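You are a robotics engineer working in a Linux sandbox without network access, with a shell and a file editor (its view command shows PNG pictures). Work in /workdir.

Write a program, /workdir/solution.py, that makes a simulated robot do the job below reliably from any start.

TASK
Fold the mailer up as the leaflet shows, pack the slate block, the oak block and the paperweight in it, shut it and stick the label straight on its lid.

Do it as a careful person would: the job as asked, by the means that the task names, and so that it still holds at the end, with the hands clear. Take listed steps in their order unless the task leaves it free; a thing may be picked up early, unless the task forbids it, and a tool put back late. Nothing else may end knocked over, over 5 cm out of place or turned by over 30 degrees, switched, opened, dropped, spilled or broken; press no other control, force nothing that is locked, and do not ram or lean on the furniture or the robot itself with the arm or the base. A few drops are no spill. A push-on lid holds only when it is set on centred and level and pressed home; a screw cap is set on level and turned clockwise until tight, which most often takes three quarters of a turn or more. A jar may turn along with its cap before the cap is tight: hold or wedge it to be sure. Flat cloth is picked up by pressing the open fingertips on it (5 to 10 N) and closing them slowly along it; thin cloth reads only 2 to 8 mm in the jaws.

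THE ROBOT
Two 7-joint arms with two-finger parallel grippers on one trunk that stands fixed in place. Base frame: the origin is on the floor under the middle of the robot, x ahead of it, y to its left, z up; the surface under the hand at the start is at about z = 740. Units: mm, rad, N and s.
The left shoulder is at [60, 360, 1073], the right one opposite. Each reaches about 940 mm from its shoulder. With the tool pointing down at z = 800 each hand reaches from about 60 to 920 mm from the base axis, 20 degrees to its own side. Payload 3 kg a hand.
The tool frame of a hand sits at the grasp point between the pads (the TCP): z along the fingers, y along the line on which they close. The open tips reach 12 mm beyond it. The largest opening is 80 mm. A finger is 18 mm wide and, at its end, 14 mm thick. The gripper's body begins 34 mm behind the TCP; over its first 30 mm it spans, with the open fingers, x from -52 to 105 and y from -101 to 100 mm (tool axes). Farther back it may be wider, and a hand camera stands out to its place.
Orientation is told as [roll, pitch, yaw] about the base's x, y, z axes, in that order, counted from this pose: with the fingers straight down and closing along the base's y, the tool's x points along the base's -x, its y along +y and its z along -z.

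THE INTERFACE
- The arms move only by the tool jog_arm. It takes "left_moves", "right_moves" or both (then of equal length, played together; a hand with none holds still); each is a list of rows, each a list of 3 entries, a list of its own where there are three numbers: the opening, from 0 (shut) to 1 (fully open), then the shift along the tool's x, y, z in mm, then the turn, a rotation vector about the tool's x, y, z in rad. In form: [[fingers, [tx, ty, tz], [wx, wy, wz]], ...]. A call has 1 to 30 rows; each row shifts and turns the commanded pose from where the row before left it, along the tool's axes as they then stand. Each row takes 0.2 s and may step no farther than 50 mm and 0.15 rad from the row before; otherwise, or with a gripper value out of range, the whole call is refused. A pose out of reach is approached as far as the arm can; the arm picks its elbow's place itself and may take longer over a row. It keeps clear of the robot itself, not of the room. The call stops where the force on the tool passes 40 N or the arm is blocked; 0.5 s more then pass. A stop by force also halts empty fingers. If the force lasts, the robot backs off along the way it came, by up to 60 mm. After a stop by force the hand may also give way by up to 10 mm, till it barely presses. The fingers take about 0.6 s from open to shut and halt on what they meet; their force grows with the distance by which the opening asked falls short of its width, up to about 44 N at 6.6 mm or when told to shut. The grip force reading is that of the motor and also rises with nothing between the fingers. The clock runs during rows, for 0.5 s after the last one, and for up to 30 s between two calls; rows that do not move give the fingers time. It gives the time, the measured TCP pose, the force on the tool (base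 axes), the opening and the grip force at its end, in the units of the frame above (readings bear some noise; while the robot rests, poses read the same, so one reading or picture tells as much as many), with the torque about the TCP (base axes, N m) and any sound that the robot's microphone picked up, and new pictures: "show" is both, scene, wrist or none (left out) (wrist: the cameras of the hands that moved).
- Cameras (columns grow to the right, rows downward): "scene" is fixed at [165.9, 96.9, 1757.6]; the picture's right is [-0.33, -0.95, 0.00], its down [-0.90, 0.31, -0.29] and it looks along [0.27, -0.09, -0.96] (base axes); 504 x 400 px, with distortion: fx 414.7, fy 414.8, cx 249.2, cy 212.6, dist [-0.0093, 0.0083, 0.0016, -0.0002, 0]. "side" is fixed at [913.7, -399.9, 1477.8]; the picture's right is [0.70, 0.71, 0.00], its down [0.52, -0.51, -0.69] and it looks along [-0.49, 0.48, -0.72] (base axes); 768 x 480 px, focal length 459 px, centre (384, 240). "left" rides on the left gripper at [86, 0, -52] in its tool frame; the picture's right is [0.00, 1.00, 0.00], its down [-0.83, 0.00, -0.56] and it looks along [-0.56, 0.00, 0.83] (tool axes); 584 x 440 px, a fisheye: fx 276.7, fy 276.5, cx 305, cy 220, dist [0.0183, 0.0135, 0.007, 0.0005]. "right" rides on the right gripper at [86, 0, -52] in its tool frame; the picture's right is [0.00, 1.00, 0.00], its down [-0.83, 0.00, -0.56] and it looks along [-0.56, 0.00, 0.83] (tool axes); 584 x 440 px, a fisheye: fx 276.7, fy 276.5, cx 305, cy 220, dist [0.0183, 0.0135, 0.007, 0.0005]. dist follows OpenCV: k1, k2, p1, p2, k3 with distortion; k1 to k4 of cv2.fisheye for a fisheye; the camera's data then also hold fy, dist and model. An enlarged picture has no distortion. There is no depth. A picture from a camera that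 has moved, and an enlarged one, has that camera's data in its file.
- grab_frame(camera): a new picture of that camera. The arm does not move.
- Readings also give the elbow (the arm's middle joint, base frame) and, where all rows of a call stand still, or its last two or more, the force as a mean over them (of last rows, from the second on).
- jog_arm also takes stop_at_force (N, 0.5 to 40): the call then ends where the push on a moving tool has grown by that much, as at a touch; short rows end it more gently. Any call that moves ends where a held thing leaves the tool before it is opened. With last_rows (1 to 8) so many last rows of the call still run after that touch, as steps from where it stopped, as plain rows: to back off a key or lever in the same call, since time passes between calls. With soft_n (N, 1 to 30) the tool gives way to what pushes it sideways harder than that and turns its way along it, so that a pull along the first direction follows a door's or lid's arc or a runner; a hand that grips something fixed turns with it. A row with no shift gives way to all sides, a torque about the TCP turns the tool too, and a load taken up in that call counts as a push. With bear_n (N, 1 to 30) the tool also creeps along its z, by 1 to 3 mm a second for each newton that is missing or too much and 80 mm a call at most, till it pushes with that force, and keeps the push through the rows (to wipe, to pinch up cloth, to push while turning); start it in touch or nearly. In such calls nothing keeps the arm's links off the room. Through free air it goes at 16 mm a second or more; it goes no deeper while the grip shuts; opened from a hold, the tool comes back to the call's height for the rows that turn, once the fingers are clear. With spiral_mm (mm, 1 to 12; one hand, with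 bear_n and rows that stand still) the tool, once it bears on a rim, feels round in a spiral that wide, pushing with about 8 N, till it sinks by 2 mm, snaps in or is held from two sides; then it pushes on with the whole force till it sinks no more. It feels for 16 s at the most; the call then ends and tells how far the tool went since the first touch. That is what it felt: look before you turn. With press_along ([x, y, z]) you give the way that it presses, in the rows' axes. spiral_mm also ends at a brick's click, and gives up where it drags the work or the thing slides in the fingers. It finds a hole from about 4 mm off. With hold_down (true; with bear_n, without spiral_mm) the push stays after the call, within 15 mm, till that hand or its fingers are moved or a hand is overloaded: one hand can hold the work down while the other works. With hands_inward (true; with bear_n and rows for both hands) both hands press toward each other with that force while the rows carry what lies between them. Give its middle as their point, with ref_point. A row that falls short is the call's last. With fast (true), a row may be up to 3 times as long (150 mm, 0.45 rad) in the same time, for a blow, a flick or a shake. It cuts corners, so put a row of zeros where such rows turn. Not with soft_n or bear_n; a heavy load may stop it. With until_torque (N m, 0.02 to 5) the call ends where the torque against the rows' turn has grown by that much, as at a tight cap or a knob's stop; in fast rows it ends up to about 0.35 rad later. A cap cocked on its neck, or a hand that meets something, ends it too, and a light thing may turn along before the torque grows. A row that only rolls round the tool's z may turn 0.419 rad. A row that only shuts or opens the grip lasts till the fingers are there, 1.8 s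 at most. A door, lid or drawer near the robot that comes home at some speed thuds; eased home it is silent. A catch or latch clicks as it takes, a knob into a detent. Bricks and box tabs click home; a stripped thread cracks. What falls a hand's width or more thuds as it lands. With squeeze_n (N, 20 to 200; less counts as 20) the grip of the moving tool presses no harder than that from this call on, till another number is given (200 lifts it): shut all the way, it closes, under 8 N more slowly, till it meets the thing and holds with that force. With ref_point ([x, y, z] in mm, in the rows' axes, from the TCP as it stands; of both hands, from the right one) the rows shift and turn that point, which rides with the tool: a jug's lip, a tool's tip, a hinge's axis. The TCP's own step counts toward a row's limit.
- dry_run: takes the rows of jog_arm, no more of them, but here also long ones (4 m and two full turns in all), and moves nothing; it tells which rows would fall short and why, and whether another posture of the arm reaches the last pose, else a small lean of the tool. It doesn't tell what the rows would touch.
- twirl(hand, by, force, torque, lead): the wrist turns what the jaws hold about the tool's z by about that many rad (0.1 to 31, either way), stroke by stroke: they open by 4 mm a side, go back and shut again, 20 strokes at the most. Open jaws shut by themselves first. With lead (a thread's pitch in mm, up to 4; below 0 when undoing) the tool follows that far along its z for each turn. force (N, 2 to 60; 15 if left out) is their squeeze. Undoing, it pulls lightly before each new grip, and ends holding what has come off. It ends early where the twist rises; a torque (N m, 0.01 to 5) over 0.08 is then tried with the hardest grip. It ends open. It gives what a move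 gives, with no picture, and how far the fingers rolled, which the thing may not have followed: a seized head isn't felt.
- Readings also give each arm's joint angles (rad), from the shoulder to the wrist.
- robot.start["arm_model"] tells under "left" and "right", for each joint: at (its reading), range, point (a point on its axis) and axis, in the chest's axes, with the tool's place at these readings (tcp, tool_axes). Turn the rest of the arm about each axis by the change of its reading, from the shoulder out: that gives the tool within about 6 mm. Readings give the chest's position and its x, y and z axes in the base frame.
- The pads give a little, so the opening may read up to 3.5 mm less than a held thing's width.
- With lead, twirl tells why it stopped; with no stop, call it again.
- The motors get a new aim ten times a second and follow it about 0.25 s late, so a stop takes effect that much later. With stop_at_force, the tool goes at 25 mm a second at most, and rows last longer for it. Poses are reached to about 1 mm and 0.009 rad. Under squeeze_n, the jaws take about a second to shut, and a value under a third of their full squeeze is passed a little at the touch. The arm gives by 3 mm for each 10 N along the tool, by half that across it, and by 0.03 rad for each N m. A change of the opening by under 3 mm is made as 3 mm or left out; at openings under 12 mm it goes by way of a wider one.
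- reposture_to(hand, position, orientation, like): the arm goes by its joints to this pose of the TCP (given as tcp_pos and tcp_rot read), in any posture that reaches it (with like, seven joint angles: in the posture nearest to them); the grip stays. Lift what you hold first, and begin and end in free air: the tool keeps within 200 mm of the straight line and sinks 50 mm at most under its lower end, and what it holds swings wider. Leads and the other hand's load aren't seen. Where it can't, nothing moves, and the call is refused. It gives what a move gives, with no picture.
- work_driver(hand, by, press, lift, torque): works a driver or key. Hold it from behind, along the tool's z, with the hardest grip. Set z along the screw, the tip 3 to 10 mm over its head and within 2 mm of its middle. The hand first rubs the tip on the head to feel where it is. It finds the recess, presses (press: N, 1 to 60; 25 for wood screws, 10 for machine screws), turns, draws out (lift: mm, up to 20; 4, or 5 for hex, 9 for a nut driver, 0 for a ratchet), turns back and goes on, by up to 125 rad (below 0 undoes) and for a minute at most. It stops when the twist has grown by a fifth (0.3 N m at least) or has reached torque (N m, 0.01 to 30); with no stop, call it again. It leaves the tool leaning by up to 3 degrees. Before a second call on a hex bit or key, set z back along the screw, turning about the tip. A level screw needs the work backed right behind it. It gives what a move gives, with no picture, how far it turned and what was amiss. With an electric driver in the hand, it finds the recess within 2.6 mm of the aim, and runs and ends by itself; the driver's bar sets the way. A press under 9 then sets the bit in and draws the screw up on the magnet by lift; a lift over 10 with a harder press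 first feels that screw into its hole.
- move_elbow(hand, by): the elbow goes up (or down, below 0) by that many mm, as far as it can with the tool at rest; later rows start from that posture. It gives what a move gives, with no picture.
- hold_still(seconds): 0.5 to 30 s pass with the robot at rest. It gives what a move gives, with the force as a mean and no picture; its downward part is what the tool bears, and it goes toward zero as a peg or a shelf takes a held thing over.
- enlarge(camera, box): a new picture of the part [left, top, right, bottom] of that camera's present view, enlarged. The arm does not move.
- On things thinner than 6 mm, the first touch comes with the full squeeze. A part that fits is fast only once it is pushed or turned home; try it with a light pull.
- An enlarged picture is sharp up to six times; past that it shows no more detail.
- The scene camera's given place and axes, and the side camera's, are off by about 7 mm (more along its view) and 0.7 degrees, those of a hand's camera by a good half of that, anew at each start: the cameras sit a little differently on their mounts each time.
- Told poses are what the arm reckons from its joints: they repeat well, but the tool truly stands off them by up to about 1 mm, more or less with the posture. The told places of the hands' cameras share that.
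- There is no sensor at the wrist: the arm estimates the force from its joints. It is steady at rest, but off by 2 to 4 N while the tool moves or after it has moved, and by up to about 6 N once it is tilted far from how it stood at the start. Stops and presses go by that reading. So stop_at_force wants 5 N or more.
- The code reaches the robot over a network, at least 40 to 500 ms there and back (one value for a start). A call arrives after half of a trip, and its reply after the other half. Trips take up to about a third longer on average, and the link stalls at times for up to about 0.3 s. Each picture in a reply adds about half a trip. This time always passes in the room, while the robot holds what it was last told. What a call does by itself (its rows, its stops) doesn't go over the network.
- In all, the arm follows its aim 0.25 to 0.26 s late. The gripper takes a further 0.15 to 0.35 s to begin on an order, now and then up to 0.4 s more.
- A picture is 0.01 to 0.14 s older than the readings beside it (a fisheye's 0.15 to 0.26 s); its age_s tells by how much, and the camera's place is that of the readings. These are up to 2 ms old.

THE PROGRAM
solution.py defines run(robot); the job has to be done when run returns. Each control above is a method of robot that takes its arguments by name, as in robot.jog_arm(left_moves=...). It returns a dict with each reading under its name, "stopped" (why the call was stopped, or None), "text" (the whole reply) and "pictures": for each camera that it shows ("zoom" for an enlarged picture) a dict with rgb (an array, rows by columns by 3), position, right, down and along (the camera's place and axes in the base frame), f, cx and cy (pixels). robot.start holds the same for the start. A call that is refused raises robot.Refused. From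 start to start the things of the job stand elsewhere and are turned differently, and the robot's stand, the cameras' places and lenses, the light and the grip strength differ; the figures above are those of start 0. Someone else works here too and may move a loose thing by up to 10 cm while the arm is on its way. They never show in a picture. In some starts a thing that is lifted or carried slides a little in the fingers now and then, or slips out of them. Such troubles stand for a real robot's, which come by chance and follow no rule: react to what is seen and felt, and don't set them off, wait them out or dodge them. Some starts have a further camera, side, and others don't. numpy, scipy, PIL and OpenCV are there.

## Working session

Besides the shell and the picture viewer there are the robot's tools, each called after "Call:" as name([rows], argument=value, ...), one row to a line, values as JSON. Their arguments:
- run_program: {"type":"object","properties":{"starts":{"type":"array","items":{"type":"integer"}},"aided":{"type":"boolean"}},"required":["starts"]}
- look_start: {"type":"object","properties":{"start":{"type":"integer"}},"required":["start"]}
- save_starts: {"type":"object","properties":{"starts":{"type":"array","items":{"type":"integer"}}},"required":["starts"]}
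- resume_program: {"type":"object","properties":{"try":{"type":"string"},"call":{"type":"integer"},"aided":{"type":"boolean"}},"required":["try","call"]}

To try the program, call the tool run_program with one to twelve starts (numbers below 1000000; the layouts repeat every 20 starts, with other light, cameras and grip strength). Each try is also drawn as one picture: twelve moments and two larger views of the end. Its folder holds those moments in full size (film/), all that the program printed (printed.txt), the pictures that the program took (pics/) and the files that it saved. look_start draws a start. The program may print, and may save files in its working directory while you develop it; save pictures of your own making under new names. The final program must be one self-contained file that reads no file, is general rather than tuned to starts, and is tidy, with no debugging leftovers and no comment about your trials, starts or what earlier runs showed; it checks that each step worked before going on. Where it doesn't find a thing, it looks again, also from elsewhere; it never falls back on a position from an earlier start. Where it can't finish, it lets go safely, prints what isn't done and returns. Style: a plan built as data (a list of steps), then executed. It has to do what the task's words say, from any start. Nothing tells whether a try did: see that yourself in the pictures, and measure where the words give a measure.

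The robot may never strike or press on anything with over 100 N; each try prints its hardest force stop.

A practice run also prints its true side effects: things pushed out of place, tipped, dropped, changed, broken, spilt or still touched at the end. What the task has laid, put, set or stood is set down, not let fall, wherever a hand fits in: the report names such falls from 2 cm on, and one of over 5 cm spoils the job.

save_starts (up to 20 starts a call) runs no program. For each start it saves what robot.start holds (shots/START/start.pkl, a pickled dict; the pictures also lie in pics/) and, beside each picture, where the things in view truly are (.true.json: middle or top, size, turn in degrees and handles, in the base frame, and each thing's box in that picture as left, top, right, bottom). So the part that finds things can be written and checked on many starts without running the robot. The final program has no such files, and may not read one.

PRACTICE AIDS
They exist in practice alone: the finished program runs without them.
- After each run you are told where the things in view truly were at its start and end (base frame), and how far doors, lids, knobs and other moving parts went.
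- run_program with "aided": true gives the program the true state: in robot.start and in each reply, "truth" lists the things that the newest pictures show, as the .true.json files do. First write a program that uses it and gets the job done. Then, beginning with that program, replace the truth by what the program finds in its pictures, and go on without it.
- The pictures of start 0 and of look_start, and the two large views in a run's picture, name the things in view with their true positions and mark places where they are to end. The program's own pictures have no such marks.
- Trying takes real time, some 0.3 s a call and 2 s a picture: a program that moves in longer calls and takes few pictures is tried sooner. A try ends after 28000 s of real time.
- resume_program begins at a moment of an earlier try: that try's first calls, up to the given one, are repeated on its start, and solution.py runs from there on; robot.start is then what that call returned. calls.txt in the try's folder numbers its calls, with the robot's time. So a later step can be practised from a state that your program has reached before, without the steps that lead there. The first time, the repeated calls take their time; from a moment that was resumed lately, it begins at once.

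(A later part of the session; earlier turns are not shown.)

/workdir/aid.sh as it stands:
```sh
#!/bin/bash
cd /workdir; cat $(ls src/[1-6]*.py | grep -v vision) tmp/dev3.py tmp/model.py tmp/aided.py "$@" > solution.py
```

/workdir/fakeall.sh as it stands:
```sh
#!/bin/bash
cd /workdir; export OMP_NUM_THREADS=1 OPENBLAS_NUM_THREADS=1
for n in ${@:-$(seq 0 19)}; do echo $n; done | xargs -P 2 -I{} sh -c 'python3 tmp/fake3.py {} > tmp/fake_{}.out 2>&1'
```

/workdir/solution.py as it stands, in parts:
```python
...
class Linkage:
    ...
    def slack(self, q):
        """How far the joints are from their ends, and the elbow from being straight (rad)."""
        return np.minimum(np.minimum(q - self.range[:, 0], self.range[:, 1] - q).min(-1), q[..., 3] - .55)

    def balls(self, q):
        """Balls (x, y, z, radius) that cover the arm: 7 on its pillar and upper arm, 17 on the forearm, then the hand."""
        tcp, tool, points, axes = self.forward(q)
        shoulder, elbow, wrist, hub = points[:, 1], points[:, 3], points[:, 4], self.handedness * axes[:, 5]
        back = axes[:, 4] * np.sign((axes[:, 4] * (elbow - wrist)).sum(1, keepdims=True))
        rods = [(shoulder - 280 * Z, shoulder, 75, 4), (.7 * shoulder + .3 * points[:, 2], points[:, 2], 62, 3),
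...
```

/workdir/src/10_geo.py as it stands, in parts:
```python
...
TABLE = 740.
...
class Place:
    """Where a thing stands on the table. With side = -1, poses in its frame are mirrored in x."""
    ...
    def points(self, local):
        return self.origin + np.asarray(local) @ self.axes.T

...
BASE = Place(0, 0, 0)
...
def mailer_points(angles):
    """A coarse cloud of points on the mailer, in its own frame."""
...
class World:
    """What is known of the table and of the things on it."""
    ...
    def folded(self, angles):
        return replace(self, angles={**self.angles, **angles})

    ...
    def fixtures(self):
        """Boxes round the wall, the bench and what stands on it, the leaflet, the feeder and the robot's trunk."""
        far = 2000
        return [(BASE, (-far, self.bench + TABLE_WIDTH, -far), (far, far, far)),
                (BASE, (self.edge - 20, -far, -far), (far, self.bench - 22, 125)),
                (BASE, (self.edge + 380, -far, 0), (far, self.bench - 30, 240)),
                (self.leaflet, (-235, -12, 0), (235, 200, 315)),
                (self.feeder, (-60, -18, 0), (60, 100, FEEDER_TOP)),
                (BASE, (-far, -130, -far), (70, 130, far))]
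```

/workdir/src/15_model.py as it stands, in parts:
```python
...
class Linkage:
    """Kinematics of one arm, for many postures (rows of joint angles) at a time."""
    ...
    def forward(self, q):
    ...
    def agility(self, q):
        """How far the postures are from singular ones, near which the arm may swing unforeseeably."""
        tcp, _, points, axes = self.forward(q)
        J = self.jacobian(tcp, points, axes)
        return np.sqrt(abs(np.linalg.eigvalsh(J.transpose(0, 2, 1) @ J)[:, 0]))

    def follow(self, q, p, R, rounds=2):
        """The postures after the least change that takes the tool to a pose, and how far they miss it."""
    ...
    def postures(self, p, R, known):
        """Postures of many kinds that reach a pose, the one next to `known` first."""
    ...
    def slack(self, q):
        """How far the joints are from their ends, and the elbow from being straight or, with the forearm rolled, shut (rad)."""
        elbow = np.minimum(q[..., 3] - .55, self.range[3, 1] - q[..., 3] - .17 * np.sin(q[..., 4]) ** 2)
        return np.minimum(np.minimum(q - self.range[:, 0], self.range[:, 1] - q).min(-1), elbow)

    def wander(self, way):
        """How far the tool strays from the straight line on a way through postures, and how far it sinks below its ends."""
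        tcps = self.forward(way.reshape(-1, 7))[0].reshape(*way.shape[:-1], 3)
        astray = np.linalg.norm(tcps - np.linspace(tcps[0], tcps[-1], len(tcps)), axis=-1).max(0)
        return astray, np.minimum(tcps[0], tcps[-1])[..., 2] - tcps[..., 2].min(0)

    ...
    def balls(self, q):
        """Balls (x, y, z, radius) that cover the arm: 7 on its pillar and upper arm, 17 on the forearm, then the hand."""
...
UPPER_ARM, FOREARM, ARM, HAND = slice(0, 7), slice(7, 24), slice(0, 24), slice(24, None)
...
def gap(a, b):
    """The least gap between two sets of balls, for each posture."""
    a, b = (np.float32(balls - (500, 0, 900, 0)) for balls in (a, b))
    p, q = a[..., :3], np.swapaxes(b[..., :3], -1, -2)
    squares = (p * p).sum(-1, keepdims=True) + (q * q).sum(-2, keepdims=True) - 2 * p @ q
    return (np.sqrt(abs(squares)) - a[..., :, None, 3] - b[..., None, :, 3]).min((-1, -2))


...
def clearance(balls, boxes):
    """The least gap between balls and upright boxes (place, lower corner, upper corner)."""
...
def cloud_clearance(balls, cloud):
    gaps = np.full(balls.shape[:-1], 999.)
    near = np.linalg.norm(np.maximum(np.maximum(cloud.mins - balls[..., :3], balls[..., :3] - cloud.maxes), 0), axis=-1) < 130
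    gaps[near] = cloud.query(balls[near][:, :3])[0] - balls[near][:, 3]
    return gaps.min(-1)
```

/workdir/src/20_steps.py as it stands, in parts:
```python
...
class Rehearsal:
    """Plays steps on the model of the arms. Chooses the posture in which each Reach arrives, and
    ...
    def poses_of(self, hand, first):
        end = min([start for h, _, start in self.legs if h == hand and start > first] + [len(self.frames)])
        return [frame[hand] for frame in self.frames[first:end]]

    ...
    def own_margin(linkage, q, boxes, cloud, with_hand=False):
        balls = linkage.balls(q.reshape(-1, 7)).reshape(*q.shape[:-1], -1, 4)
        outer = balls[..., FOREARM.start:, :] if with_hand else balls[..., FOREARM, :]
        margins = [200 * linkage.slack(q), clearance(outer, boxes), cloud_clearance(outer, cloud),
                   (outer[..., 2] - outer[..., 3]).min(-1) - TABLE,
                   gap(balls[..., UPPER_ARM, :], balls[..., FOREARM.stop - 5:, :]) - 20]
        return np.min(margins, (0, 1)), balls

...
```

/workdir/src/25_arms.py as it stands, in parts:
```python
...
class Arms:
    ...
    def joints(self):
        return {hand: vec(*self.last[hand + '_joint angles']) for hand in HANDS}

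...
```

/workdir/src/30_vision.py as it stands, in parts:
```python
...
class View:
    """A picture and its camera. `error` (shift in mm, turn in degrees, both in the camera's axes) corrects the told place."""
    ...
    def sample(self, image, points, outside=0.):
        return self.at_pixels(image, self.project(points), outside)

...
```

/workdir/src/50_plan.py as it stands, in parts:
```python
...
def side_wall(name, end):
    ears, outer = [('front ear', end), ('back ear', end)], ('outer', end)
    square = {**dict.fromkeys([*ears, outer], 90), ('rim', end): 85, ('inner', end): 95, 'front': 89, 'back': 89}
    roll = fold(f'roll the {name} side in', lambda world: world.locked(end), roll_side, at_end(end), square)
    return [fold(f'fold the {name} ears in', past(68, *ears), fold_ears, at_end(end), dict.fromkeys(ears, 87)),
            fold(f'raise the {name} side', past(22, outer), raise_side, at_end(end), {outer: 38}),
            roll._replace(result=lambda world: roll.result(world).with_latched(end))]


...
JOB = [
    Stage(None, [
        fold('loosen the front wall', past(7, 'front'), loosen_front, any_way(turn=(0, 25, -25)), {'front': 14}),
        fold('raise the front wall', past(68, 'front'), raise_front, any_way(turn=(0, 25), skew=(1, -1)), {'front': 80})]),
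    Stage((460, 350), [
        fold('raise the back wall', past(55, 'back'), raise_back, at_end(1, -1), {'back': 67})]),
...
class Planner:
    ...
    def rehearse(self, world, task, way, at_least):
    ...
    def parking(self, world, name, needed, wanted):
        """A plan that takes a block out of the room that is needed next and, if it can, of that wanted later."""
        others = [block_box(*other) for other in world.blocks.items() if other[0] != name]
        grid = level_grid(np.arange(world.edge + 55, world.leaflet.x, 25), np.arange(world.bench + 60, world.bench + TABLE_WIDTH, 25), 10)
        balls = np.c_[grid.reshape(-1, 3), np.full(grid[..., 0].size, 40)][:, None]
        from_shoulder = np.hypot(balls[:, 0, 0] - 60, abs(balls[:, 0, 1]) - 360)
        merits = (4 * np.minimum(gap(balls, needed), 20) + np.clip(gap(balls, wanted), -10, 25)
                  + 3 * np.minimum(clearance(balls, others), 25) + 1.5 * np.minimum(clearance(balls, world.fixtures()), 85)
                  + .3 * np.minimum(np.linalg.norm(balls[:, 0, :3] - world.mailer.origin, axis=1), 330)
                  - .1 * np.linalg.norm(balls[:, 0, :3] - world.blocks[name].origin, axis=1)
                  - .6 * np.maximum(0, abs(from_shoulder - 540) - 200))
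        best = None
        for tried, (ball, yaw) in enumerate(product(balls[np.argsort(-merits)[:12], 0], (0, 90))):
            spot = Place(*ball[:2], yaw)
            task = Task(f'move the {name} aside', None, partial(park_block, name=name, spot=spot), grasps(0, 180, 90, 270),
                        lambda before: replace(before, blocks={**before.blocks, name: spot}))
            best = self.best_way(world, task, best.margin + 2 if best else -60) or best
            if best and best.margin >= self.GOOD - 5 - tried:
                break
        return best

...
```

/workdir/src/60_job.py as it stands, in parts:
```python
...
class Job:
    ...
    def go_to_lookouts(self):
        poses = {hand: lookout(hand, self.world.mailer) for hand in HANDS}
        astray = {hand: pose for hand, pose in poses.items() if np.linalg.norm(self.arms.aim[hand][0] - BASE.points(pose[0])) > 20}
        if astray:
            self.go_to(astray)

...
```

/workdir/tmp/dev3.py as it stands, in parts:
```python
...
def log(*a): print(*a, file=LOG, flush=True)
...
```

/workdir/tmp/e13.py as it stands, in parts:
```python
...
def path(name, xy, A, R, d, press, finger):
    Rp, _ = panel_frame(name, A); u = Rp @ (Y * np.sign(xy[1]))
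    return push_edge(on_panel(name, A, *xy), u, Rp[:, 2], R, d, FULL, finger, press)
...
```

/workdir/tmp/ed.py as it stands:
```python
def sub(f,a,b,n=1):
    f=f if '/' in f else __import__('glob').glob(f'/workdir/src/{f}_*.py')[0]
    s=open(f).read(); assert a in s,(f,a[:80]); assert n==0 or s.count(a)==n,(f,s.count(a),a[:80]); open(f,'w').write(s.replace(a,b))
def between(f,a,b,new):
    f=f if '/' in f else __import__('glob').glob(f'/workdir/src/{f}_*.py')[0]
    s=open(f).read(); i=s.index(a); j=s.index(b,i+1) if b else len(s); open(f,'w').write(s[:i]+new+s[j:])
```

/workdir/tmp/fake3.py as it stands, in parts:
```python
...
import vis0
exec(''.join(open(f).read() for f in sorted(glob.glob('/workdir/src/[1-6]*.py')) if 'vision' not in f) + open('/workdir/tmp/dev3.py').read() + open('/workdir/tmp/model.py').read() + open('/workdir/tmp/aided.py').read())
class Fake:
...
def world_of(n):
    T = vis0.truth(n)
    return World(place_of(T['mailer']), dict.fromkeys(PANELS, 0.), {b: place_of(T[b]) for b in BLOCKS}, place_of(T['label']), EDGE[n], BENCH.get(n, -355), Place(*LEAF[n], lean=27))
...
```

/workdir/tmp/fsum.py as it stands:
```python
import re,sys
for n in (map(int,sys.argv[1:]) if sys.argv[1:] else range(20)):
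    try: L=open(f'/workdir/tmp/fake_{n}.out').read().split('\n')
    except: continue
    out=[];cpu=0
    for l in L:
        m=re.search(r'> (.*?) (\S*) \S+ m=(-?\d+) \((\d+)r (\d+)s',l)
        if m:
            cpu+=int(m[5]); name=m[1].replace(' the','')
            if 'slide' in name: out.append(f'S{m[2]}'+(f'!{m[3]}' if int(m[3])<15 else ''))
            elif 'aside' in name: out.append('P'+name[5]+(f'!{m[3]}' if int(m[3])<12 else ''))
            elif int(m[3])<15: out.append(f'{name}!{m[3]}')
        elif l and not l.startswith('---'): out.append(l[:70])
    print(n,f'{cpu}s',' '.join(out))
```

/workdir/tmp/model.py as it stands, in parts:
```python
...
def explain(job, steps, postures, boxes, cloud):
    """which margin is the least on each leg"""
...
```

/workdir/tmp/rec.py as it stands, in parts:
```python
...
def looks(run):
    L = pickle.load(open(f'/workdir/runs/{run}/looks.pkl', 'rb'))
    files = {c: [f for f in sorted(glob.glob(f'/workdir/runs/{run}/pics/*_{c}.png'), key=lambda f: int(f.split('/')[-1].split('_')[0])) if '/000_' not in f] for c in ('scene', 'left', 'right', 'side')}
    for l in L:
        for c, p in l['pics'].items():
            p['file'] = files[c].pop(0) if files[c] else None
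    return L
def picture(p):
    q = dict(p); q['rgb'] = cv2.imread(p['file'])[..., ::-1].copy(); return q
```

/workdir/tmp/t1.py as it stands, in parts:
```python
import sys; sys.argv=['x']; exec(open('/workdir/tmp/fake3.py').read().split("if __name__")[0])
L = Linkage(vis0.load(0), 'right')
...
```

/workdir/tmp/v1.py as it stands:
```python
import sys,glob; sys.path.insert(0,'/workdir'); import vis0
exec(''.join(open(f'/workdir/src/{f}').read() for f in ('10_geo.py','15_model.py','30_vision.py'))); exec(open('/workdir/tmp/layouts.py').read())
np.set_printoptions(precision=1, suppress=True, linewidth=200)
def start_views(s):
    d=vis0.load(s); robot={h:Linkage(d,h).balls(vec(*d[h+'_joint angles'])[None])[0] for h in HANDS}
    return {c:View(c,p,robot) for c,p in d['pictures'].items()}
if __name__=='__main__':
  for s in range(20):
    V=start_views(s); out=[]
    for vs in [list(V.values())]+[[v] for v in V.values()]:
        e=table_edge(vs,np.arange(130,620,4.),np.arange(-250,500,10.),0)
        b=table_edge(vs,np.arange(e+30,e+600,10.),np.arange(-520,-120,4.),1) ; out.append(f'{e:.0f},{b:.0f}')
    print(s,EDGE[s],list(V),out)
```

```bash
cd /workdir; pkill -f fakeall; pkill xargs; pkill -f fake3; grep -A7 -E "> (loosen|raise the front|raise the right|pack the slate)" tmp/fake_0.log tmp/fake_1.log -h | cut -c1-190
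```

```text
0 t=8 (357,135,-65) [] > loosen the front wall  1,l,r,0 m=11 (12r 3s)
       right1 {'box5': 11} q=[0.9, 0.2, 0.1, 2.3, -0.0, 0.6, 0.1]
       hands vs boxes [104, 183, 169, 274, 158, 133]
0 t=46 (357,135,-65) [F=14] > raise the front wall  1,l,r,0,1 m=7 (16r 5s)
       right2 {'box5': 7, 'sv': 15} q=[0.7, -0.1, 0.2, 2.8, -0.2, 0.3, 0.2]
       hands vs boxes [104, 183, 169, 298, 128, 130]
0 t=90 (357,135,-65) [F=80] > move the slate block aside ['(630,-220,0)'] r,0,140.0 m=25 (9r 7s)
0 t=118 (357,135,-65) [F=80] > move the paperweight aside ['(355,-220,0)'] r,0,140.0 m=13 (56r 18s)
       right1 {'q4': 16, 'sv': 13} q=[0.4, -0.2, -0.1, 2.4, -0.0, 1.0, -1.9]
       hands vs boxes [654, 51, 85, 201, 494, 247]
0 t=143 (357,135,-65) [F=80] > slide the mailer (460,-5,-90) -1,r m=24 (7r 6s)
--
0 t=320 (535,40,-90) [F=80 B=67 rFe=87 rBe=87] > raise the right side  1,l,r m=2 (2r 1s)
       left1 {'other': 2, 'box5': 10} q=[0.8, -0.4, -0.2, 2.6, 0.4, 0.5, -1.4]
       right7 {'other': 2} q=[0.2, -0.2, -0.0, 2.4, 0.9, 1.0, -0.4]
       hands vs boxes [93, 35, 73, 232, 140, 240]
0 t=358 (535,40,-90) [F=80 B=67 rFe=87 rBe=87 rO=38] > roll the right side in  1,l,r m=25 (1r 1s)
0 t=398 (535,40,-90) [F=89 B=89 rT=85 rI=95] > slide the mailer (490,30,-90) -1,r m=25 (7r 6s)
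0 t=417 (490,30,-90) [F=89 B=89 rT=85 rI=95] > fold the left ears in  -1,r,l m=22 (3r 2s)
0 t=478 (490,30,-90) [F=89 B=89 rT=85 rI=95 lFe=87 lBe=87] > raise the left side  -1,r,l m=25 (2r 1s)
--
0 t=575 (520,-30,-90) [F=89 B=89 rT=85 rI=95 lT=85 lI=95] > pack the slate block  r,180,300.0 m=18 (27r 9s)
0 t=607 (520,-30,-90) [F=89 B=89 rT=85 rI=95 lT=85 lI=95] > pack the oak block  r,0,300.0 m=16 (25r 8s)
       right1 {'cloud': 16} q=[2.5, -1.1, -1.6, 1.5, -1.1, 1.6, 0.2]
       hands vs boxes [452, 134, 142, 56, 262, 277]
0 t=643 (520,-30,-90) [F=89 B=89 rT=85 rI=95 lT=85 lI=95] > pack the paperweight  r,180,300.0 m=11 (23r 6s)
       right1 {'q4': 17, 'cloud': 18, 'strain': 22, 'sv': 11} q=[0.2, -0.7, 0.2, 2.8, 0.2, 1.0, 0.3]
       hands vs boxes [500, 51, 173, 235, 310, 192]
0 t=674 (520,-30,-90) [F=89 B=89 rT=85 rI=95 lT=85 lI=95] > crease the tuck  1,r,l m=25 (7r 2s)
--
0 t=6 (612,166,177) [] > loosen the front wall  1,r,l,0 m=25 (2r 1s)
0 t=48 (612,166,177) [F=14] > raise the front wall  -1,r,l,0,1 m=25 (4r 2s)
0 t=91 (612,166,177) [F=80] > move the oak block aside ['(780,-245,0)'] r,0,140.0 m=24 (9r 6s)
0 t=116 (612,166,177) [F=80] > move the paperweight aside ['(580,-220,0)'] r,0,140.0 m=25 (5r 5s)
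0 t=141 (612,166,177) [F=80] > slide the mailer (460,-5,-90) 1,l m=19 (4r 4s)
0 t=163 (460,-5,-90) [F=80] > raise the back wall  1,l,r m=20 (1r 1s)
0 t=237 (460,-5,-90) [F=80 B=67] > move the paperweight aside ['(755,-145,0)'] r,270,140.0 m=25 (66r 28s)
0 t=265 (460,-5,-90) [F=80 B=67] > slide the mailer (565,70,-90) -1,r m=25 (58r 23s)
0 t=285 (565,70,-90) [F=80 B=67] > fold the right ears in  1,l,r m=25 (3r 2s)
0 t=346 (565,70,-90) [F=80 B=67 rFe=87 rBe=87] > raise the right side  1,l,r m=3 (2r 1s)
       left1 {'q7': 5, 'other': 2, 'strain': 17} q=[0.4, -0.3, -0.0, 2.6, 0.6, 0.6, -1.6]
       right7 {'other': 2} q=[0.1, -0.1, 0.1, 2.3, 0.9, 1.0, -0.4]
       hands vs boxes [102, 65, 149, 292, 167, 277]
0 t=384 (565,70,-90) [F=80 B=67 rFe=87 rBe=87 rO=38] > roll the right side in  1,l,r m=25 (1r 1s)
0 t=425 (565,70,-90) [F=89 B=89 rT=85 rI=95] > fold the left ears in  -1,r,l m=18 (3r 2s)
       hands vs boxes [41, 187, 250, 188, 10, 293]
0 t=486 (565,70,-90) [F=89 B=89 rT=85 rI=95 lFe=87 lBe=87] > raise the left side  -1,r,l m=25 (2r 1s)
--
0 t=567 (565,70,-90) [F=89 B=89 rT=85 rI=95 lT=85 lI=95] > pack the slate block  r,180,140.0 m=6 (297r 39s)
       right1 {'cloud': 18} q=[0.1, 0.1, -0.0, 2.0, 0.0, 1.0, -0.7]
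       hands vs boxes [325, -2, 31, 250, 176, 293]
0 t=601 (565,70,-90) [F=89 B=89 rT=85 rI=95 lT=85 lI=95] > pack the oak block  r,180,300.0 m=16 (11r 3s)
       right1 {'cloud': 16} q=[0.1, 0.6, 0.1, 1.3, -0.1, 1.3, 0.2]
       hands vs boxes [352, 26, 34, 101, 200, 293]
0 t=636 (565,70,-90) [F=89 B=89 rT=85 rI=95 lT=85 lI=95] > pack the paperweight  r,180,300.0 m=18 (9r 3s)
       right1 {'cloud': 18} q=[0.4, 0.6, -0.1, 1.3, 0.1, 1.3, 0.3]
```

```bash
cd /workdir; cat > tmp/x1.py <<'E'
exec(open('tmp/ed.py').read())
sub('10',"(BASE, (-far, -130, -far), (70, 130, far))","(BASE, (-far, -80, -far), (20, 80, far))")
sub('10',"the robot's trunk","the camera's mast")
E
python3 tmp/x1.py; ./fakeall.sh 0 1 7 18 13 2; python3 tmp/fsum.py 0 1 7 18 13 2
```

```text
Still running in the background as job /tmp/bash_jobs.1000/93bdbd28cbf0 (pid 9363).
```

```bash
cd /workdir; cat > tmp/x2.py <<'E'
import sys,glob; sys.path.insert(0,'/workdir/tmp'); import rec
exec(open('/workdir/tmp/v1.py').read().split("if __name__")[0])
runs=[r.split('/')[-2] for r in sorted(glob.glob('/workdir/runs/*/looks.pkl'))]
rows=[]
for r in runs:
    L=rec.looks(r); l=[l for l in L if l['tag']=='survey']
    print(r,len(L),len(l),end='; ')
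    if not l or r[:3] not in ('072','080'): continue
    l=l[0]; t=[]
    for name,z,h in (('slate block',16,55),('oak block',16,55),('paperweight',18,55),('label',75,120)):
        T=l['things'][name]; P=Place(*T['centre'][:2],T['yaw']); g=np.linspace(-h,h,110)
        grid=P.points(np.stack(np.broadcast_arrays(g[None],g[::-1,None],float(z)),-1))
        for c in ('scene','left','right','side'):
            t.append(np.uint8(View(c,rec.picture(l['pics'][c]),{}).sample(rec.picture(l['pics'][c])['rgb'],grid)) if c in l['pics'] else np.zeros((110,110,3),np.uint8))
    rows.append(np.hstack(t))
cv2.imwrite('tmp/a.png',np.vstack(rows)[...,::-1])
E
python3 tmp/x2.py
```

```text
071_start12 7 1; 071_start8 10 1; 072_start0 22 1; 072_start12 23 1; 072_start13 30 1; 072_start8 23 1; 074_start12 15 0; 076_start12 17 0; 078_start12 2 0; 080_start21 36 1; 080_start23 22 1; 080_start29 22 1; 080_start31 21 1; 080_start36 43 1; 083_start23 2 0; 
```

View /workdir/tmp/a.png

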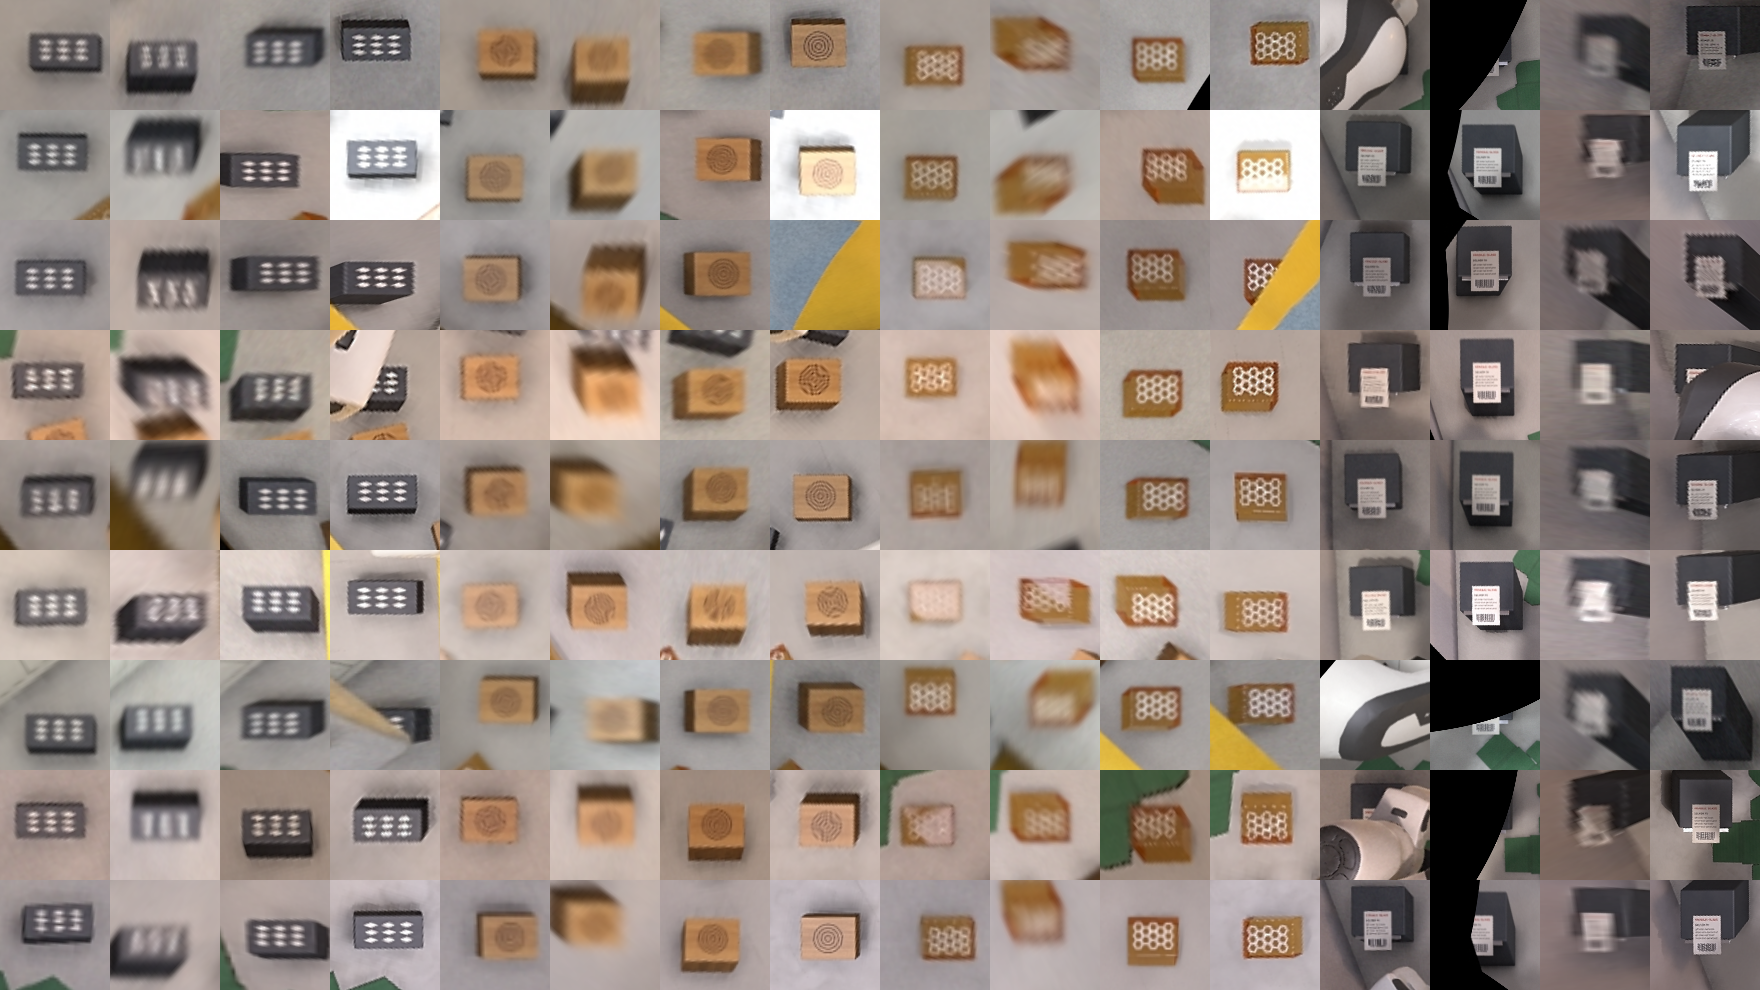

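```bash
cd /workdir; python3 tmp/fsum.py 0 1 7 18 13 2; cat tmp/fake_13.out | cut -c1-150
```

```text
0 178s Ps Pp S(460,-5,-90) S(535,40,-90) raise right side!2 S(490,30,-90) S(520,-30,-90) pack paperweight!11 stick label on!14
1 148s Po Pp S(460,-5,-90) Pp S(565,70,-90) raise right side!3 pack slate block!6 stick label on!14
7 274s Ps Pp!9 S(525,-5,-90) Ps S(585,70,-78) raise right side!13 roll left side in!14 pack oak block!-10 pack paperweight!9 stick label on!10
18 259s Po S(475,45,-90) S(565,90,-90) raise right side!2 S(490,80,-90) Pp S(580,80,-90) pack slate block!0 stick label on!14
13 138s Ps Pp S(460,45,-90)!11 S(535,90,-90) raise right side!-2 fold left ears in!11 Ps pack oak block!11 stick label on!14
2 153s Ps Po S(565,70,-90) raise right side!3 S(490,30,-90) S(550,60,-90) stick label on!14
--- layout 13
0 t=8 (459,174,150) [] > loosen the front wall  1,r,l,25 m=22 (12r 5s)
0 t=50 (459,174,150) [F=14] > raise the front wall  -1,r,l,0,1 m=23 (4r 2s)
0 t=96 (459,174,150) [F=80] > move the slate block aside ['(755,-245,0)'] r,90,140.0 m=25 (299r 48s)
0 t=124 (459,174,150) [F=80] > move the paperweight aside ['(405,455,0)'] l,0,140.0 m=25 (42r 8s)
0 t=153 (459,174,150) [F=80] > slide the mailer (460,45,-90) 1,l m=11 (5r 6s)
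0 t=177 (460,45,-90) [F=80] > raise the back wall  -1,r,l m=20 (2r 2s)
0 t=251 (460,45,-90) [F=80 B=67] > slide the mailer (535,90,-90) -1,r m=25 (59r 16s)
0 t=270 (535,90,-90) [F=80 B=67] > fold the right ears in  1,l,r m=22 (3r 1s)
0 t=331 (535,90,-90) [F=80 B=67 rFe=87 rBe=87] > raise the right side  1,l,r m=-2 (2r 1s)
0 t=369 (535,90,-90) [F=80 B=67 rFe=87 rBe=87 rO=38] > roll the right side in  1,l,r m=25 (1r 0s)
0 t=410 (535,90,-90) [F=89 B=89 rT=85 rI=95] > fold the left ears in  -1,r,l m=11 (3r 1s)
0 t=471 (535,90,-90) [F=89 B=89 rT=85 rI=95 lFe=87 lBe=87] > raise the left side  -1,r,l m=25 (2r 1s)
0 t=509 (535,90,-90) [F=89 B=89 rT=85 rI=95 lFe=87 lBe=87 lO=38] > roll the left side in  -1,r,l m=25 (1r 0s)
0 t=549 (535,90,-90) [F=89 B=89 rT=85 rI=95 lT=85 lI=95] > move the slate block aside ['(680,-145,0)'] r,90,140.0 m=25 (9r 0s)
0 t=576 (535,90,-90) [F=89 B=89 rT=85 rI=95 lT=85 lI=95] > pack the slate block  r,0,140.0 m=18 (166r 25s)
0 t=609 (535,90,-90) [F=89 B=89 rT=85 rI=95 lT=85 lI=95] > pack the oak block  r,180,140.0 m=11 (11r 5s)
0 t=641 (535,90,-90) [F=89 B=89 rT=85 rI=95 lT=85 lI=95] > pack the paperweight  l,180,300.0 m=18 (9r 5s)
0 t=673 (535,90,-90) [F=89 B=89 rT=85 rI=95 lT=85 lI=95] > crease the tuck  1,r,l m=25 (7r 4s)
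0 t=715 (535,90,-90) [F=89 B=89 K=42 rT=85 rI=95 lT=85 lI=95] > crease the lid  -1,r m=25 (6r 3s)
0 t=744 (535,90,-90) [F=89 B=89 L=35 K=36 rT=85 rI=95 lT=85 lI=95] > crease the left wing  -1,r,l m=25 (1r 1s)
0 t=781 (535,90,-90) [F=89 B=89 L=28 K=36 rT=85 rI=95 lT=85 lI=95 lLw=34] > crease the right wing  1,l,r m=25 (1r 1s)
0 t=817 (535,90,-90) [F=89 B=89 L=26 K=36 rT=85 rI=95 rLw=34 lT=85 lI=95 lLw=34] > put the wings in  1,l,r m=25 (1r 1s)
0 t=844 (535,90,-90) [F=89 B=89 L=39 K=40 rT=85 rI=95 rLw=88 lT=85 lI=95 lLw=88] > shut the lid  -1,r,l m=25 (1r 1s)
0 t=906 (535,90,-90) [F=89 B=89 L=91 K=90 rT=85 rI=95 rLw=88 lT=85 lI=95 lLw=88] > stick the label on  1,r,l,0,45 m=14 (1r 1s)
```

```bash
cd /workdir; cat > tmp/x2.py <<'E'
import sys; sys.argv=sys.argv[:1]
exec(open('/workdir/tmp/fake3.py').read())
N=0; job=Job(Fake(N)); w=world_of(N); job.world=w; job.go_to_lookouts()
w=replace(w,mailer=Place(445,70,-90)).folded({'front':80,'back':67,('front ear',1):87,('back ear',1):87})
def show(tag):
    for t in JOB[2].tasks:
        p=job.planner.rehearse(w,t,t.ways[0],-60); print(tag,t.name,round(p.margin))
        if p.margin<20:
            for l in explain(job,p.steps,p.postures,w.fixtures(),cKDTree(w.mailer.points(mailer_points(w.angles)))): print('   ',l)
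show('now')
sl=Linkage.slack
Linkage.slack=lambda self,q: np.minimum(np.minimum(q - self.range[:, 0], self.range[:, 1] - q).min(-1), q[..., 3] - .55)
show('old slack')
E
python3 tmp/x2.py; grep -h DEVIATES runs/080_*/log.txt | cut -c1-230 | head -30
```

```text
now fold the right ears in -5
    left1 {'q4': 24, 'sv': 18} q=[0.1, -0.8, 0.5, 2.9, 0.9, 0.8, -1.7]
now raise the right side -48
    left1 {'q7': -48, 'other': -4, 'box0': 19, 'strain': 20, 'sv': 22} q=[0.4, -0.7, 0.2, 2.9, 0.7, 0.7, -1.5]
    right7 {'other': -4} q=[0.3, -0.4, 0.0, 2.7, 0.9, 0.9, -0.3]
now roll the right side in 22
old slack fold the right ears in 18
    left1 {'q4': 24, 'sv': 18} q=[0.1, -0.8, 0.5, 2.9, 0.9, 0.8, -1.7]
old slack raise the right side -48
    left1 {'q7': -48, 'other': -4, 'box0': 19, 'strain': 20, 'sv': 22} q=[0.4, -0.7, 0.2, 2.9, 0.7, 0.7, -1.5]
    right7 {'other': -4} q=[0.3, -0.4, 0.0, 2.7, 0.9, 0.9, -0.3]
old slack roll the right side in 22
   DEVIATES 1207.2 reposture_to left from [-1.76, -0.51, 1.7, 2.42, 2.06, 0.42, -0.18] model [0.01, 0.18, 0.64, 2.34, -1.61, 0.58, -2.61] real [-1.46, 0.18, 1.41, 2.3, 0.9, 0.72, -0.32]
   DEVIATES 247.6 jog_arm right from [-1.17, -0.78, 2.26, 2.26, 1.02, 0.48, -1.25] model [-0.61, -1.3, 2.12, 2.41, 1.02, 0.14, -0.7] real [-0.7, -1.12, 2.08, 2.5, 0.19, 0.02, -0.07]
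   DEVIATES 166.3 jog_arm right from [-0.31, 0.63, 1.12, 1.66, -0.59, 1.24, 1.72] model [-0.79, 0.84, 1.25, 2.81, -1.58, 0.79, 0.33] real [0.32, 0.18, 0.35, 2.91, -0.81, 0.09, -0.09]
   DEVIATES 262.5 jog_arm right from [-0.74, -1.03, 1.98, 2.43, 1.5, 0.74, -1.68] model [-0.4, -1.34, 2.2, 2.49, 1.89, 0.1, -1.5] real [-0.65, -1.0, 2.27, 2.7, 0.72, -0.31, -0.58]
   DEVIATES 218.4 jog_arm right from [-0.47, 1.3, 1.46, 1.96, -1.36, 1.37, -2.57] model [-1.08, 1.29, 1.31, 2.83, -1.73, 1.23, -2.97] real [-0.04, 0.2, 0.56, 2.9, -0.95, 0.13, -3.25]
   DEVIATES 227.7 jog_arm right from [-0.24, 0.12, 0.82, 2.95, -0.65, 0.13, -3.49] model [0.04, -0.95, 0.68, 2.79, 0.58, 1.23, -4.44] real [-1.46, 1.1, 2.31, 2.78, -0.74, 1.36, -3.3]
   DEVIATES 40.6 jog_arm right from [-0.5, 1.3, 1.34, 1.52, -1.28, 1.36, -1.8] model [-1.36, 1.3, 1.29, 2.78, -1.73, 1.21, -3.3] real [-1.44, 0.37, 1.63, 2.88, -0.94, 0.46, -3.63]
   DEVIATES 77.8 jog_arm right from [-0.29, 0.9, 0.87, 1.57, -0.76, 1.04, 1.18] model [-1.06, 0.63, 1.15, 2.77, -1.45, 0.58, -0.14] real [-0.68, 0.34, 0.84, 2.8, -1.17, 0.27, -0.29]
   DEVIATES 404.1 jog_arm right from [1.56, -0.74, -1.37, 2.86, -1.1, 0.83, -1.95] model [2.09, -0.61, -2.0, 2.77, -1.43, 0.55, -1.72] real [0.84, 0.19, -0.24, 2.89, 0.57, 0.09, -3.11]
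```

```bash
cd /workdir; cat > tmp/x1.py <<'E'
exec(open('tmp/ed.py').read())
sub('15','''        elbow = np.minimum(q[..., 3] - .55, self.range[3, 1] - q[..., 3] - .17 * np.sin(q[..., 4]) ** 2)
''','''        shut = np.interp(-self.handedness * q[..., 4], [.8, 1.2, 1.5, 1.9, 2.5], [3.1, 2.85, 2.74, 2.74, 3.1])
        elbow = np.minimum(q[..., 3] - .55, shut - q[..., 3])
''')
E
python3 tmp/x1.py; cat > tmp/x2.py <<'E'
import sys; sys.argv=sys.argv[:1]
exec(open('/workdir/tmp/fake3.py').read())
N=0; job=Job(Fake(N)); w=world_of(N); job.world=w; job.go_to_lookouts()
w=replace(w,mailer=Place(445,70,-90)).folded({'front':80,'back':67,('front ear',1):87,('back ear',1):87})
def show(tag):
    for t in JOB[2].tasks[:2]:
        p=job.planner.rehearse(w,t,t.ways[0],-60); print(tag,t.name,round(p.margin))
        if p.margin<20:
            for l in explain(job,p.steps,p.postures,w.fixtures(),cKDTree(w.mailer.points(mailer_points(w.angles)))): print('   ',l)
show('now')
wd=Linkage.wander
Linkage.wander=lambda s,way:(wd(s,way)[0],0*wd(s,way)[0]); show('no sink')
Linkage.wander=lambda s,way:(0*wd(s,way)[0],wd(s,way)[1]); show('no astray')
Linkage.wander=wd; fx=World.fixtures; World.fixtures=lambda s:fx(s)[:5]; show('no mast')
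E
python3 tmp/x2.py
```

```text
now fold the right ears in -20
    left1 {'q4': 14, 'box0': 18, 'strain': 19, 'sv': 22} q=[0.4, -0.7, 0.2, 2.9, 0.7, 0.7, -1.5]
now raise the right side -48
    left1 {'q7': -48, 'other': -4, 'box0': 19, 'strain': 20, 'sv': 22} q=[0.4, -0.7, 0.2, 2.9, 0.7, 0.7, -1.5]
    right7 {'other': -4} q=[0.3, -0.4, 0.0, 2.7, 0.9, 0.9, -0.3]
no sink fold the right ears in -20
    left1 {'q4': 14, 'box0': 18, 'strain': 19, 'sv': 22} q=[0.4, -0.7, 0.2, 2.9, 0.7, 0.7, -1.5]
no sink raise the right side -48
    left1 {'q7': -48, 'other': -4, 'box0': 19, 'strain': 20, 'sv': 22} q=[0.4, -0.7, 0.2, 2.9, 0.7, 0.7, -1.5]
    right7 {'other': -4} q=[0.3, -0.4, 0.0, 2.7, 0.9, 0.9, -0.3]
no astray fold the right ears in -20
    left1 {'q4': 14, 'box0': 18, 'strain': 19, 'sv': 22} q=[0.4, -0.7, 0.2, 2.9, 0.7, 0.7, -1.5]
no astray raise the right side -48
    left1 {'q7': -48, 'other': -4, 'box0': 19, 'strain': 20, 'sv': 22} q=[0.4, -0.7, 0.2, 2.9, 0.7, 0.7, -1.5]
    right7 {'other': -4} q=[0.3, -0.4, 0.0, 2.7, 0.9, 0.9, -0.3]
no mast fold the right ears in -20
    left1 {'q4': 14, 'box0': 18, 'strain': 19, 'sv': 22} q=[0.4, -0.7, 0.2, 2.9, 0.7, 0.7, -1.5]
no mast raise the right side -48
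    left1 {'q7': -48, 'other': -4, 'box0': 19, 'strain': 20, 'sv': 22} q=[0.4, -0.7, 0.2, 2.9, 0.7, 0.7, -1.5]
    right7 {'other': -4} q=[0.3, -0.4, 0.0, 2.7, 0.9, 0.9, -0.3]
```

```bash
cd /workdir; cat > tmp/x2.py <<'E'
import sys; sys.argv=sys.argv[:1]
exec(open('/workdir/tmp/fake3.py').read().replace('/workdir/src/',SRC))
N=0; job=Job(Fake(N)); w=world_of(N)
w=replace(w,mailer=Place(445,70,-90)).folded({'front':80,'back':67,('front ear',1):87,('back ear',1):87}); job.world=w; job.go_to_lookouts()
tl=Rehearsal.try_leg
def try_leg(self,linkage,starts,poses,boxes,cloud):
    r=tl(self,linkage,starts,poses,boxes,cloud)
    if len(starts)>1 and len(poses)>9 and linkage.handedness<0:
        for m,q in list(zip(r[0],r[1][0]))[:6]: print('      ',round(m),q.round(1))
    return r
Rehearsal.try_leg=try_leg
print(job.arms.joints())
for t in JOB[2].tasks[1:2]:
    p=job.planner.rehearse(w,t,t.ways[0],-60); print(t.name,round(p.margin),[q.round(1).tolist() for q in p.postures.values()][1:3])
E
for s in /workdir/src/ /workdir/old/src_v4/; do (echo "SRC='$s'"; cat tmp/x2.py) | python3 - ; done
```

```text
{'left': array([-0.2, -0.6,  0.2,  2.6,  0.5,  1.1, -1.8]), 'right': array([ 0.2, -0.5, -0.2,  2.7,  0.4,  1. , -1.7])}
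       -48 [ 0.4 -0.7  0.2  2.9  0.7  0.7 -1.5]
       -72 [ 0.1 -0.7  0.5  2.9  0.9  0.8 -1.7]
       -89 [ 0.7 -0.7 -0.2  2.9  0.3  0.6 -1.3]
       -92 [ 1.  -0.8 -0.5  2.9 -0.1  0.5 -1. ]
       -137 [ 1.1 -0.8 -0.7  2.9 -0.4  0.6 -0.8]
       -136 [-2.   0.8  2.4  2.9 -0.4  0.6 -0.8]
raise the right side -48 [[0.4, -0.7, 0.2, 2.9, 0.7, 0.7, -1.5], [0.2, -0.4, 0.1, 2.7, 0.9, 0.9, -0.3]]
{'left': array([-0.2, -0.6,  0.2,  2.6,  0.5,  1.1, -1.8]), 'right': array([ 0.2, -0.5, -0.2,  2.7,  0.4,  1. , -1.7])}
       30 [-0.5 -1.1  0.9  2.8  1.3  1.3 -1.9]
       26 [-0.7 -1.5  1.   2.8  1.5  1.7 -2. ]
       28 [ 2.5  1.3 -2.2  2.8  1.4  1.5 -2. ]
       -48 [ 0.4 -0.7  0.2  2.9  0.7  0.7 -1.5]
       -72 [ 0.1 -0.7  0.5  2.9  0.9  0.8 -1.7]
       -89 [ 0.7 -0.7 -0.2  2.9  0.3  0.6 -1.3]
raise the right side 24 [[-0.7, -1.5, 1.0, 2.8, 1.5, 1.7, -2.0], [0.2, -0.4, 0.1, 2.7, 0.9, 0.9, -0.3]]
```

```bash
cd /workdir; cat > tmp/x2.py <<'E'
import sys,re; sys.argv=sys.argv[:1]
exec(open('/workdir/tmp/fake3.py').read())
job=Job(Fake(0))
def info(h,q):
    L=job.linkages[h]; q=np.array(q)[None]; b=L.balls(q); t=L.forward(q)
    return f"tcp{t[0][0].round()} self {gap(b[:,UPPER_ARM],b[:,FOREARM.stop-5:])[0]:.0f} pillar-fore {gap(b[:,:4],b[:,7:])[0]:.0f} sv {L.agility(q)[0]:.2f} elbow {t[2][0,3].round()}"
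for f in sorted(glob.glob('/workdir/runs/0[78]*/log.txt')):
  for l in open(f):
    m=re.search(r'DEVIATES \S+ jog_arm (\w+) from (\[.*?\]) model (\[.*?\]) real (\[.*?\])',l)
    if m and eval(m[3])[3]>2.6: print(m[1],m[3],'\n   model',info(m[1],eval(m[3])),'\n   real ',info(m[1],eval(m[4])))
print(info('left',[-0.7, -1.5, 1.0, 2.8, 1.5, 1.7, -2.0]))
E
python3 tmp/x2.py
```

```text
right [1.74, -1.34, -1.84, 2.85, -1.76, 1.27, -1.71] 
   model tcp[ 327. -217.  790.] self 62 pillar-fore 59 sv 0.45 elbow [ 191. -655. 1124.] 
   real  tcp[ 331. -219.  789.] self 122 pillar-fore 122 sv 0.10 elbow [ 127. -236. 1368.]
right [1.64, -1.5, -1.51, 2.89, -1.49, 1.51, -3.33] 
   model tcp[ 330. -218.  880.] self 62 pillar-fore 53 sv 0.43 elbow [ 164. -668. 1100.] 
   real  tcp[ 332. -218.  887.] self 60 pillar-fore 53 sv 0.35 elbow [ 120. -574. 1312.]
right [-0.79, 0.84, 1.25, 2.81, -1.58, 0.79, 0.33] 
   model tcp[ 256. -119.  785.] self 73 pillar-fore 73 sv 0.34 elbow [ 294. -484. 1265.] 
   real  tcp[ 256. -120.  786.] self 66 pillar-fore 66 sv 0.09 elbow [ 177. -291. 1370.]
right [-1.08, 1.29, 1.31, 2.83, -1.73, 1.23, -2.97] 
   model tcp[ 281. -145.  790.] self 69 pillar-fore 66 sv 0.47 elbow [ 276. -595. 1140.] 
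   real  tcp[ 279. -146.  787.] self 61 pillar-fore 61 sv 0.09 elbow [ 193. -321. 1369.]
right [0.04, -0.95, 0.68, 2.79, 0.58, 1.23, -4.44] 
   model tcp[ 284. -145. 1042.] self 159 pillar-fore 150 sv 0.53 elbow [-161. -317. 1309.] 
   real  tcp[ 280. -147. 1037.] self 127 pillar-fore 119 sv 0.52 elbow [ 149. -608. 1266.]
right [-1.36, 1.3, 1.29, 2.78, -1.73, 1.21, -3.3] 
   model tcp[ 353. -220.  784.] self 84 pillar-fore 80 sv 0.49 elbow [ 203. -647. 1136.] 
   real  tcp[ 357. -221.  841.] self 84 pillar-fore 76 sv 0.19 elbow [ 156. -458. 1369.]
right [-1.06, 0.63, 1.15, 2.77, -1.45, 0.58, -0.14] 
   model tcp[ 356. -221.  784.] self 87 pillar-fore 87 sv 0.27 elbow [ 230. -509. 1309.] 
   real  tcp[ 357. -218.  785.] self 84 pillar-fore 84 sv 0.15 elbow [ 221. -411. 1353.]
right [2.09, -0.61, -2.0, 2.77, -1.43, 0.55, -1.72] 
   model tcp[ 357. -220.  786.] self 87 pillar-fore 87 sv 0.26 elbow [ 229. -504. 1312.] 
   real  tcp[ 352. -220.  783.] self 120 pillar-fore 120 sv 0.10 elbow [ 167. -270. 1368.]
tcp[ 355.  132. 1045.] self 162 pillar-fore 148 sv 0.46 elbow [-134.  106. 1140.]
```

```bash
cd /workdir; cat > tmp/x1.py <<'E'
exec(open('tmp/ed.py').read())
between('15','''        """How far the joints are from their ends, and the elbow''','    def wander','''        """How far the joints are from their ends, and the elbow from being straight (rad)."""
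        return np.minimum(np.minimum(q - self.range[:, 0], self.range[:, 1] - q).min(-1), q[..., 3] - .55)

    def elbow_slack(self, q):
        """Low down, the controller leaves a posture whose elbow is nearly shut while the forearm is rolled (rad)."""
        return np.interp(-self.handedness * q[..., 4], [.8, 1.2, 1.5, 1.9, 2.5], [3.1, 2.85, 2.74, 2.74, 3.1]) - q[..., 3]

''')
sub('20','''        margins = [200 * linkage.slack(q), clearance(outer, boxes), cloud_clearance(outer, cloud),
''','''        margins = [200 * linkage.slack(q), clearance(outer, boxes), cloud_clearance(outer, cloud),
                   np.where(balls[..., -1, 2] < TABLE + 100, 200 * linkage.elbow_slack(q), np.inf),
''')
sub('50','- .6 * np.maximum(0, abs(from_shoulder - 540) - 200))','- .6 * np.maximum(0, abs(from_shoulder - 560) - 180))')
E
python3 tmp/x1.py; (./fakeall.sh > /dev/null 2>&1 &); sleep 200; python3 tmp/fsum.py 0 1 2 3; ./aid.sh
```

```text
0 85s Ps Pp S(460,-5,-90) S(535,40,-90) raise right side!2 S(490,30,-90) stick label on!14
1 122s Po Pp S(460,-5,-90) Pp S(565,70,-90) raise right side!3 pack slate block!6 stick label on!14
2 99s Po Ps S(565,70,-90) raise right side!3 S(490,30,-90) stick label on!14
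3 0s 
```

```bash
cd /workdir; pkill -f fakeall; pkill xargs; pkill -f fake3; cat > tmp/x2.py <<'E'
import sys; sys.argv=sys.argv[:1]
exec(open('/workdir/tmp/fake3.py').read().replace('/workdir/src/','/workdir/old/src_v4/'))
N=0; job=Job(Fake(N)); w=world_of(N)
w=replace(w,mailer=Place(445,70,-90)).folded({'front':80,'back':67,('front ear',1):87,('back ear',1):87}); job.world=w; job.go_to_lookouts()
t=JOB[2].tasks[1]; p=job.planner.rehearse(w,t,t.ways[0],-60); r=Rehearsal(p.steps,job.arms.aim); h,i,f=r.legs[2]; q=p.postures[i][None]; L=job.linkages[h]; last=None
for pose in r.poses_of(h,f):
    if pose is last: continue
    last=pose; q=L.follow(q,*pose[:2])[0]; b=L.balls(q); print(pose[0].round(),q[0].round(2).tolist(),round(gap(b[:,:4],b[:,7:])[0]))
E
python3 tmp/x2.py
```

```text
[ 362.  143. 1040.] [-0.73, -1.48, 1.01, 2.79, 1.48, 1.69, -2.0] 149
[362. 143. 999.] [-0.7, -1.48, 1.13, 2.85, 1.59, 1.64, -2.02] 139
[362. 143. 958.] [-0.68, -1.47, 1.27, 2.88, 1.72, 1.59, -2.05] 132
[362. 143. 917.] [-0.68, -1.45, 1.42, 2.9, 1.86, 1.54, -2.08] 128
[362. 143. 875.] [-0.7, -1.42, 1.58, 2.9, 2.01, 1.48, -2.12] 129
[362. 143. 834.] [-0.74, -1.4, 1.73, 2.88, 2.15, 1.44, -2.17] 133
[370. 122. 790.] [-0.81, -1.4, 1.88, 2.78, 2.27, 1.37, -2.17] 151
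[377. 122. 807.] [-0.7, -1.42, 1.9, 2.82, 2.41, 1.23, -2.21] 140
[369. 122. 824.] [-0.55, -1.43, 1.95, 2.87, 2.56, 1.06, -2.23] 119
[377. 122. 807.] [-0.7, -1.42, 1.9, 2.82, 2.41, 1.24, -2.2] 139
[385. 122. 790.] [-0.86, -1.42, 1.87, 2.75, 2.26, 1.4, -2.18] 156
[366. 134. 814.] [-0.77, -1.4, 1.8, 2.84, 2.21, 1.41, -2.17] 141
[361. 145. 839.] [-0.74, -1.4, 1.71, 2.89, 2.13, 1.44, -2.16] 132
[361. 145. 879.] [-0.7, -1.42, 1.56, 2.91, 1.99, 1.49, -2.12] 128
[361. 145. 919.] [-0.68, -1.45, 1.41, 2.91, 1.85, 1.54, -2.08] 127
[361. 145. 959.] [-0.68, -1.47, 1.26, 2.89, 1.71, 1.59, -2.05] 131
[ 361.  145. 1000.] [-0.7, -1.48, 1.13, 2.85, 1.59, 1.64, -2.02] 138
[ 361.  145. 1040.] [-0.73, -1.48, 1.01, 2.8, 1.48, 1.7, -2.0] 148
```

```bash
cd /workdir; cat > tmp/x1.py <<'E'
exec(open('tmp/ed.py').read())
between('15','    def elbow_slack','    def wander','')
between('20','        margins = [200 * linkage.slack(q)','        return np.min(margins, (0, 1)), balls','''        own = gap(balls[..., UPPER_ARM, :], balls[..., FOREARM.stop - 5:, :])
        cramped = (q[..., 3] > 2.65) & (-linkage.handedness * q[..., 4] > 1.1)      # the controller then wants more room
        margins = [200 * linkage.slack(q), clearance(outer, boxes), cloud_clearance(outer, cloud),
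                   (outer[..., 2] - outer[..., 3]).min(-1) - TABLE, own - np.where(cramped, 90, 20)]
''')
E
python3 tmp/x1.py; (./fakeall.sh > /dev/null 2>&1 &); sleep 150; python3 tmp/fsum.py 0 1 2 3; ./aid.sh
```

```text
0 102s Ps Pp S(460,-5,-90) S(535,40,-90) raise right side!2 S(490,30,-90) stick label on!14
1 0s 
2 0s 
3 0s 
```

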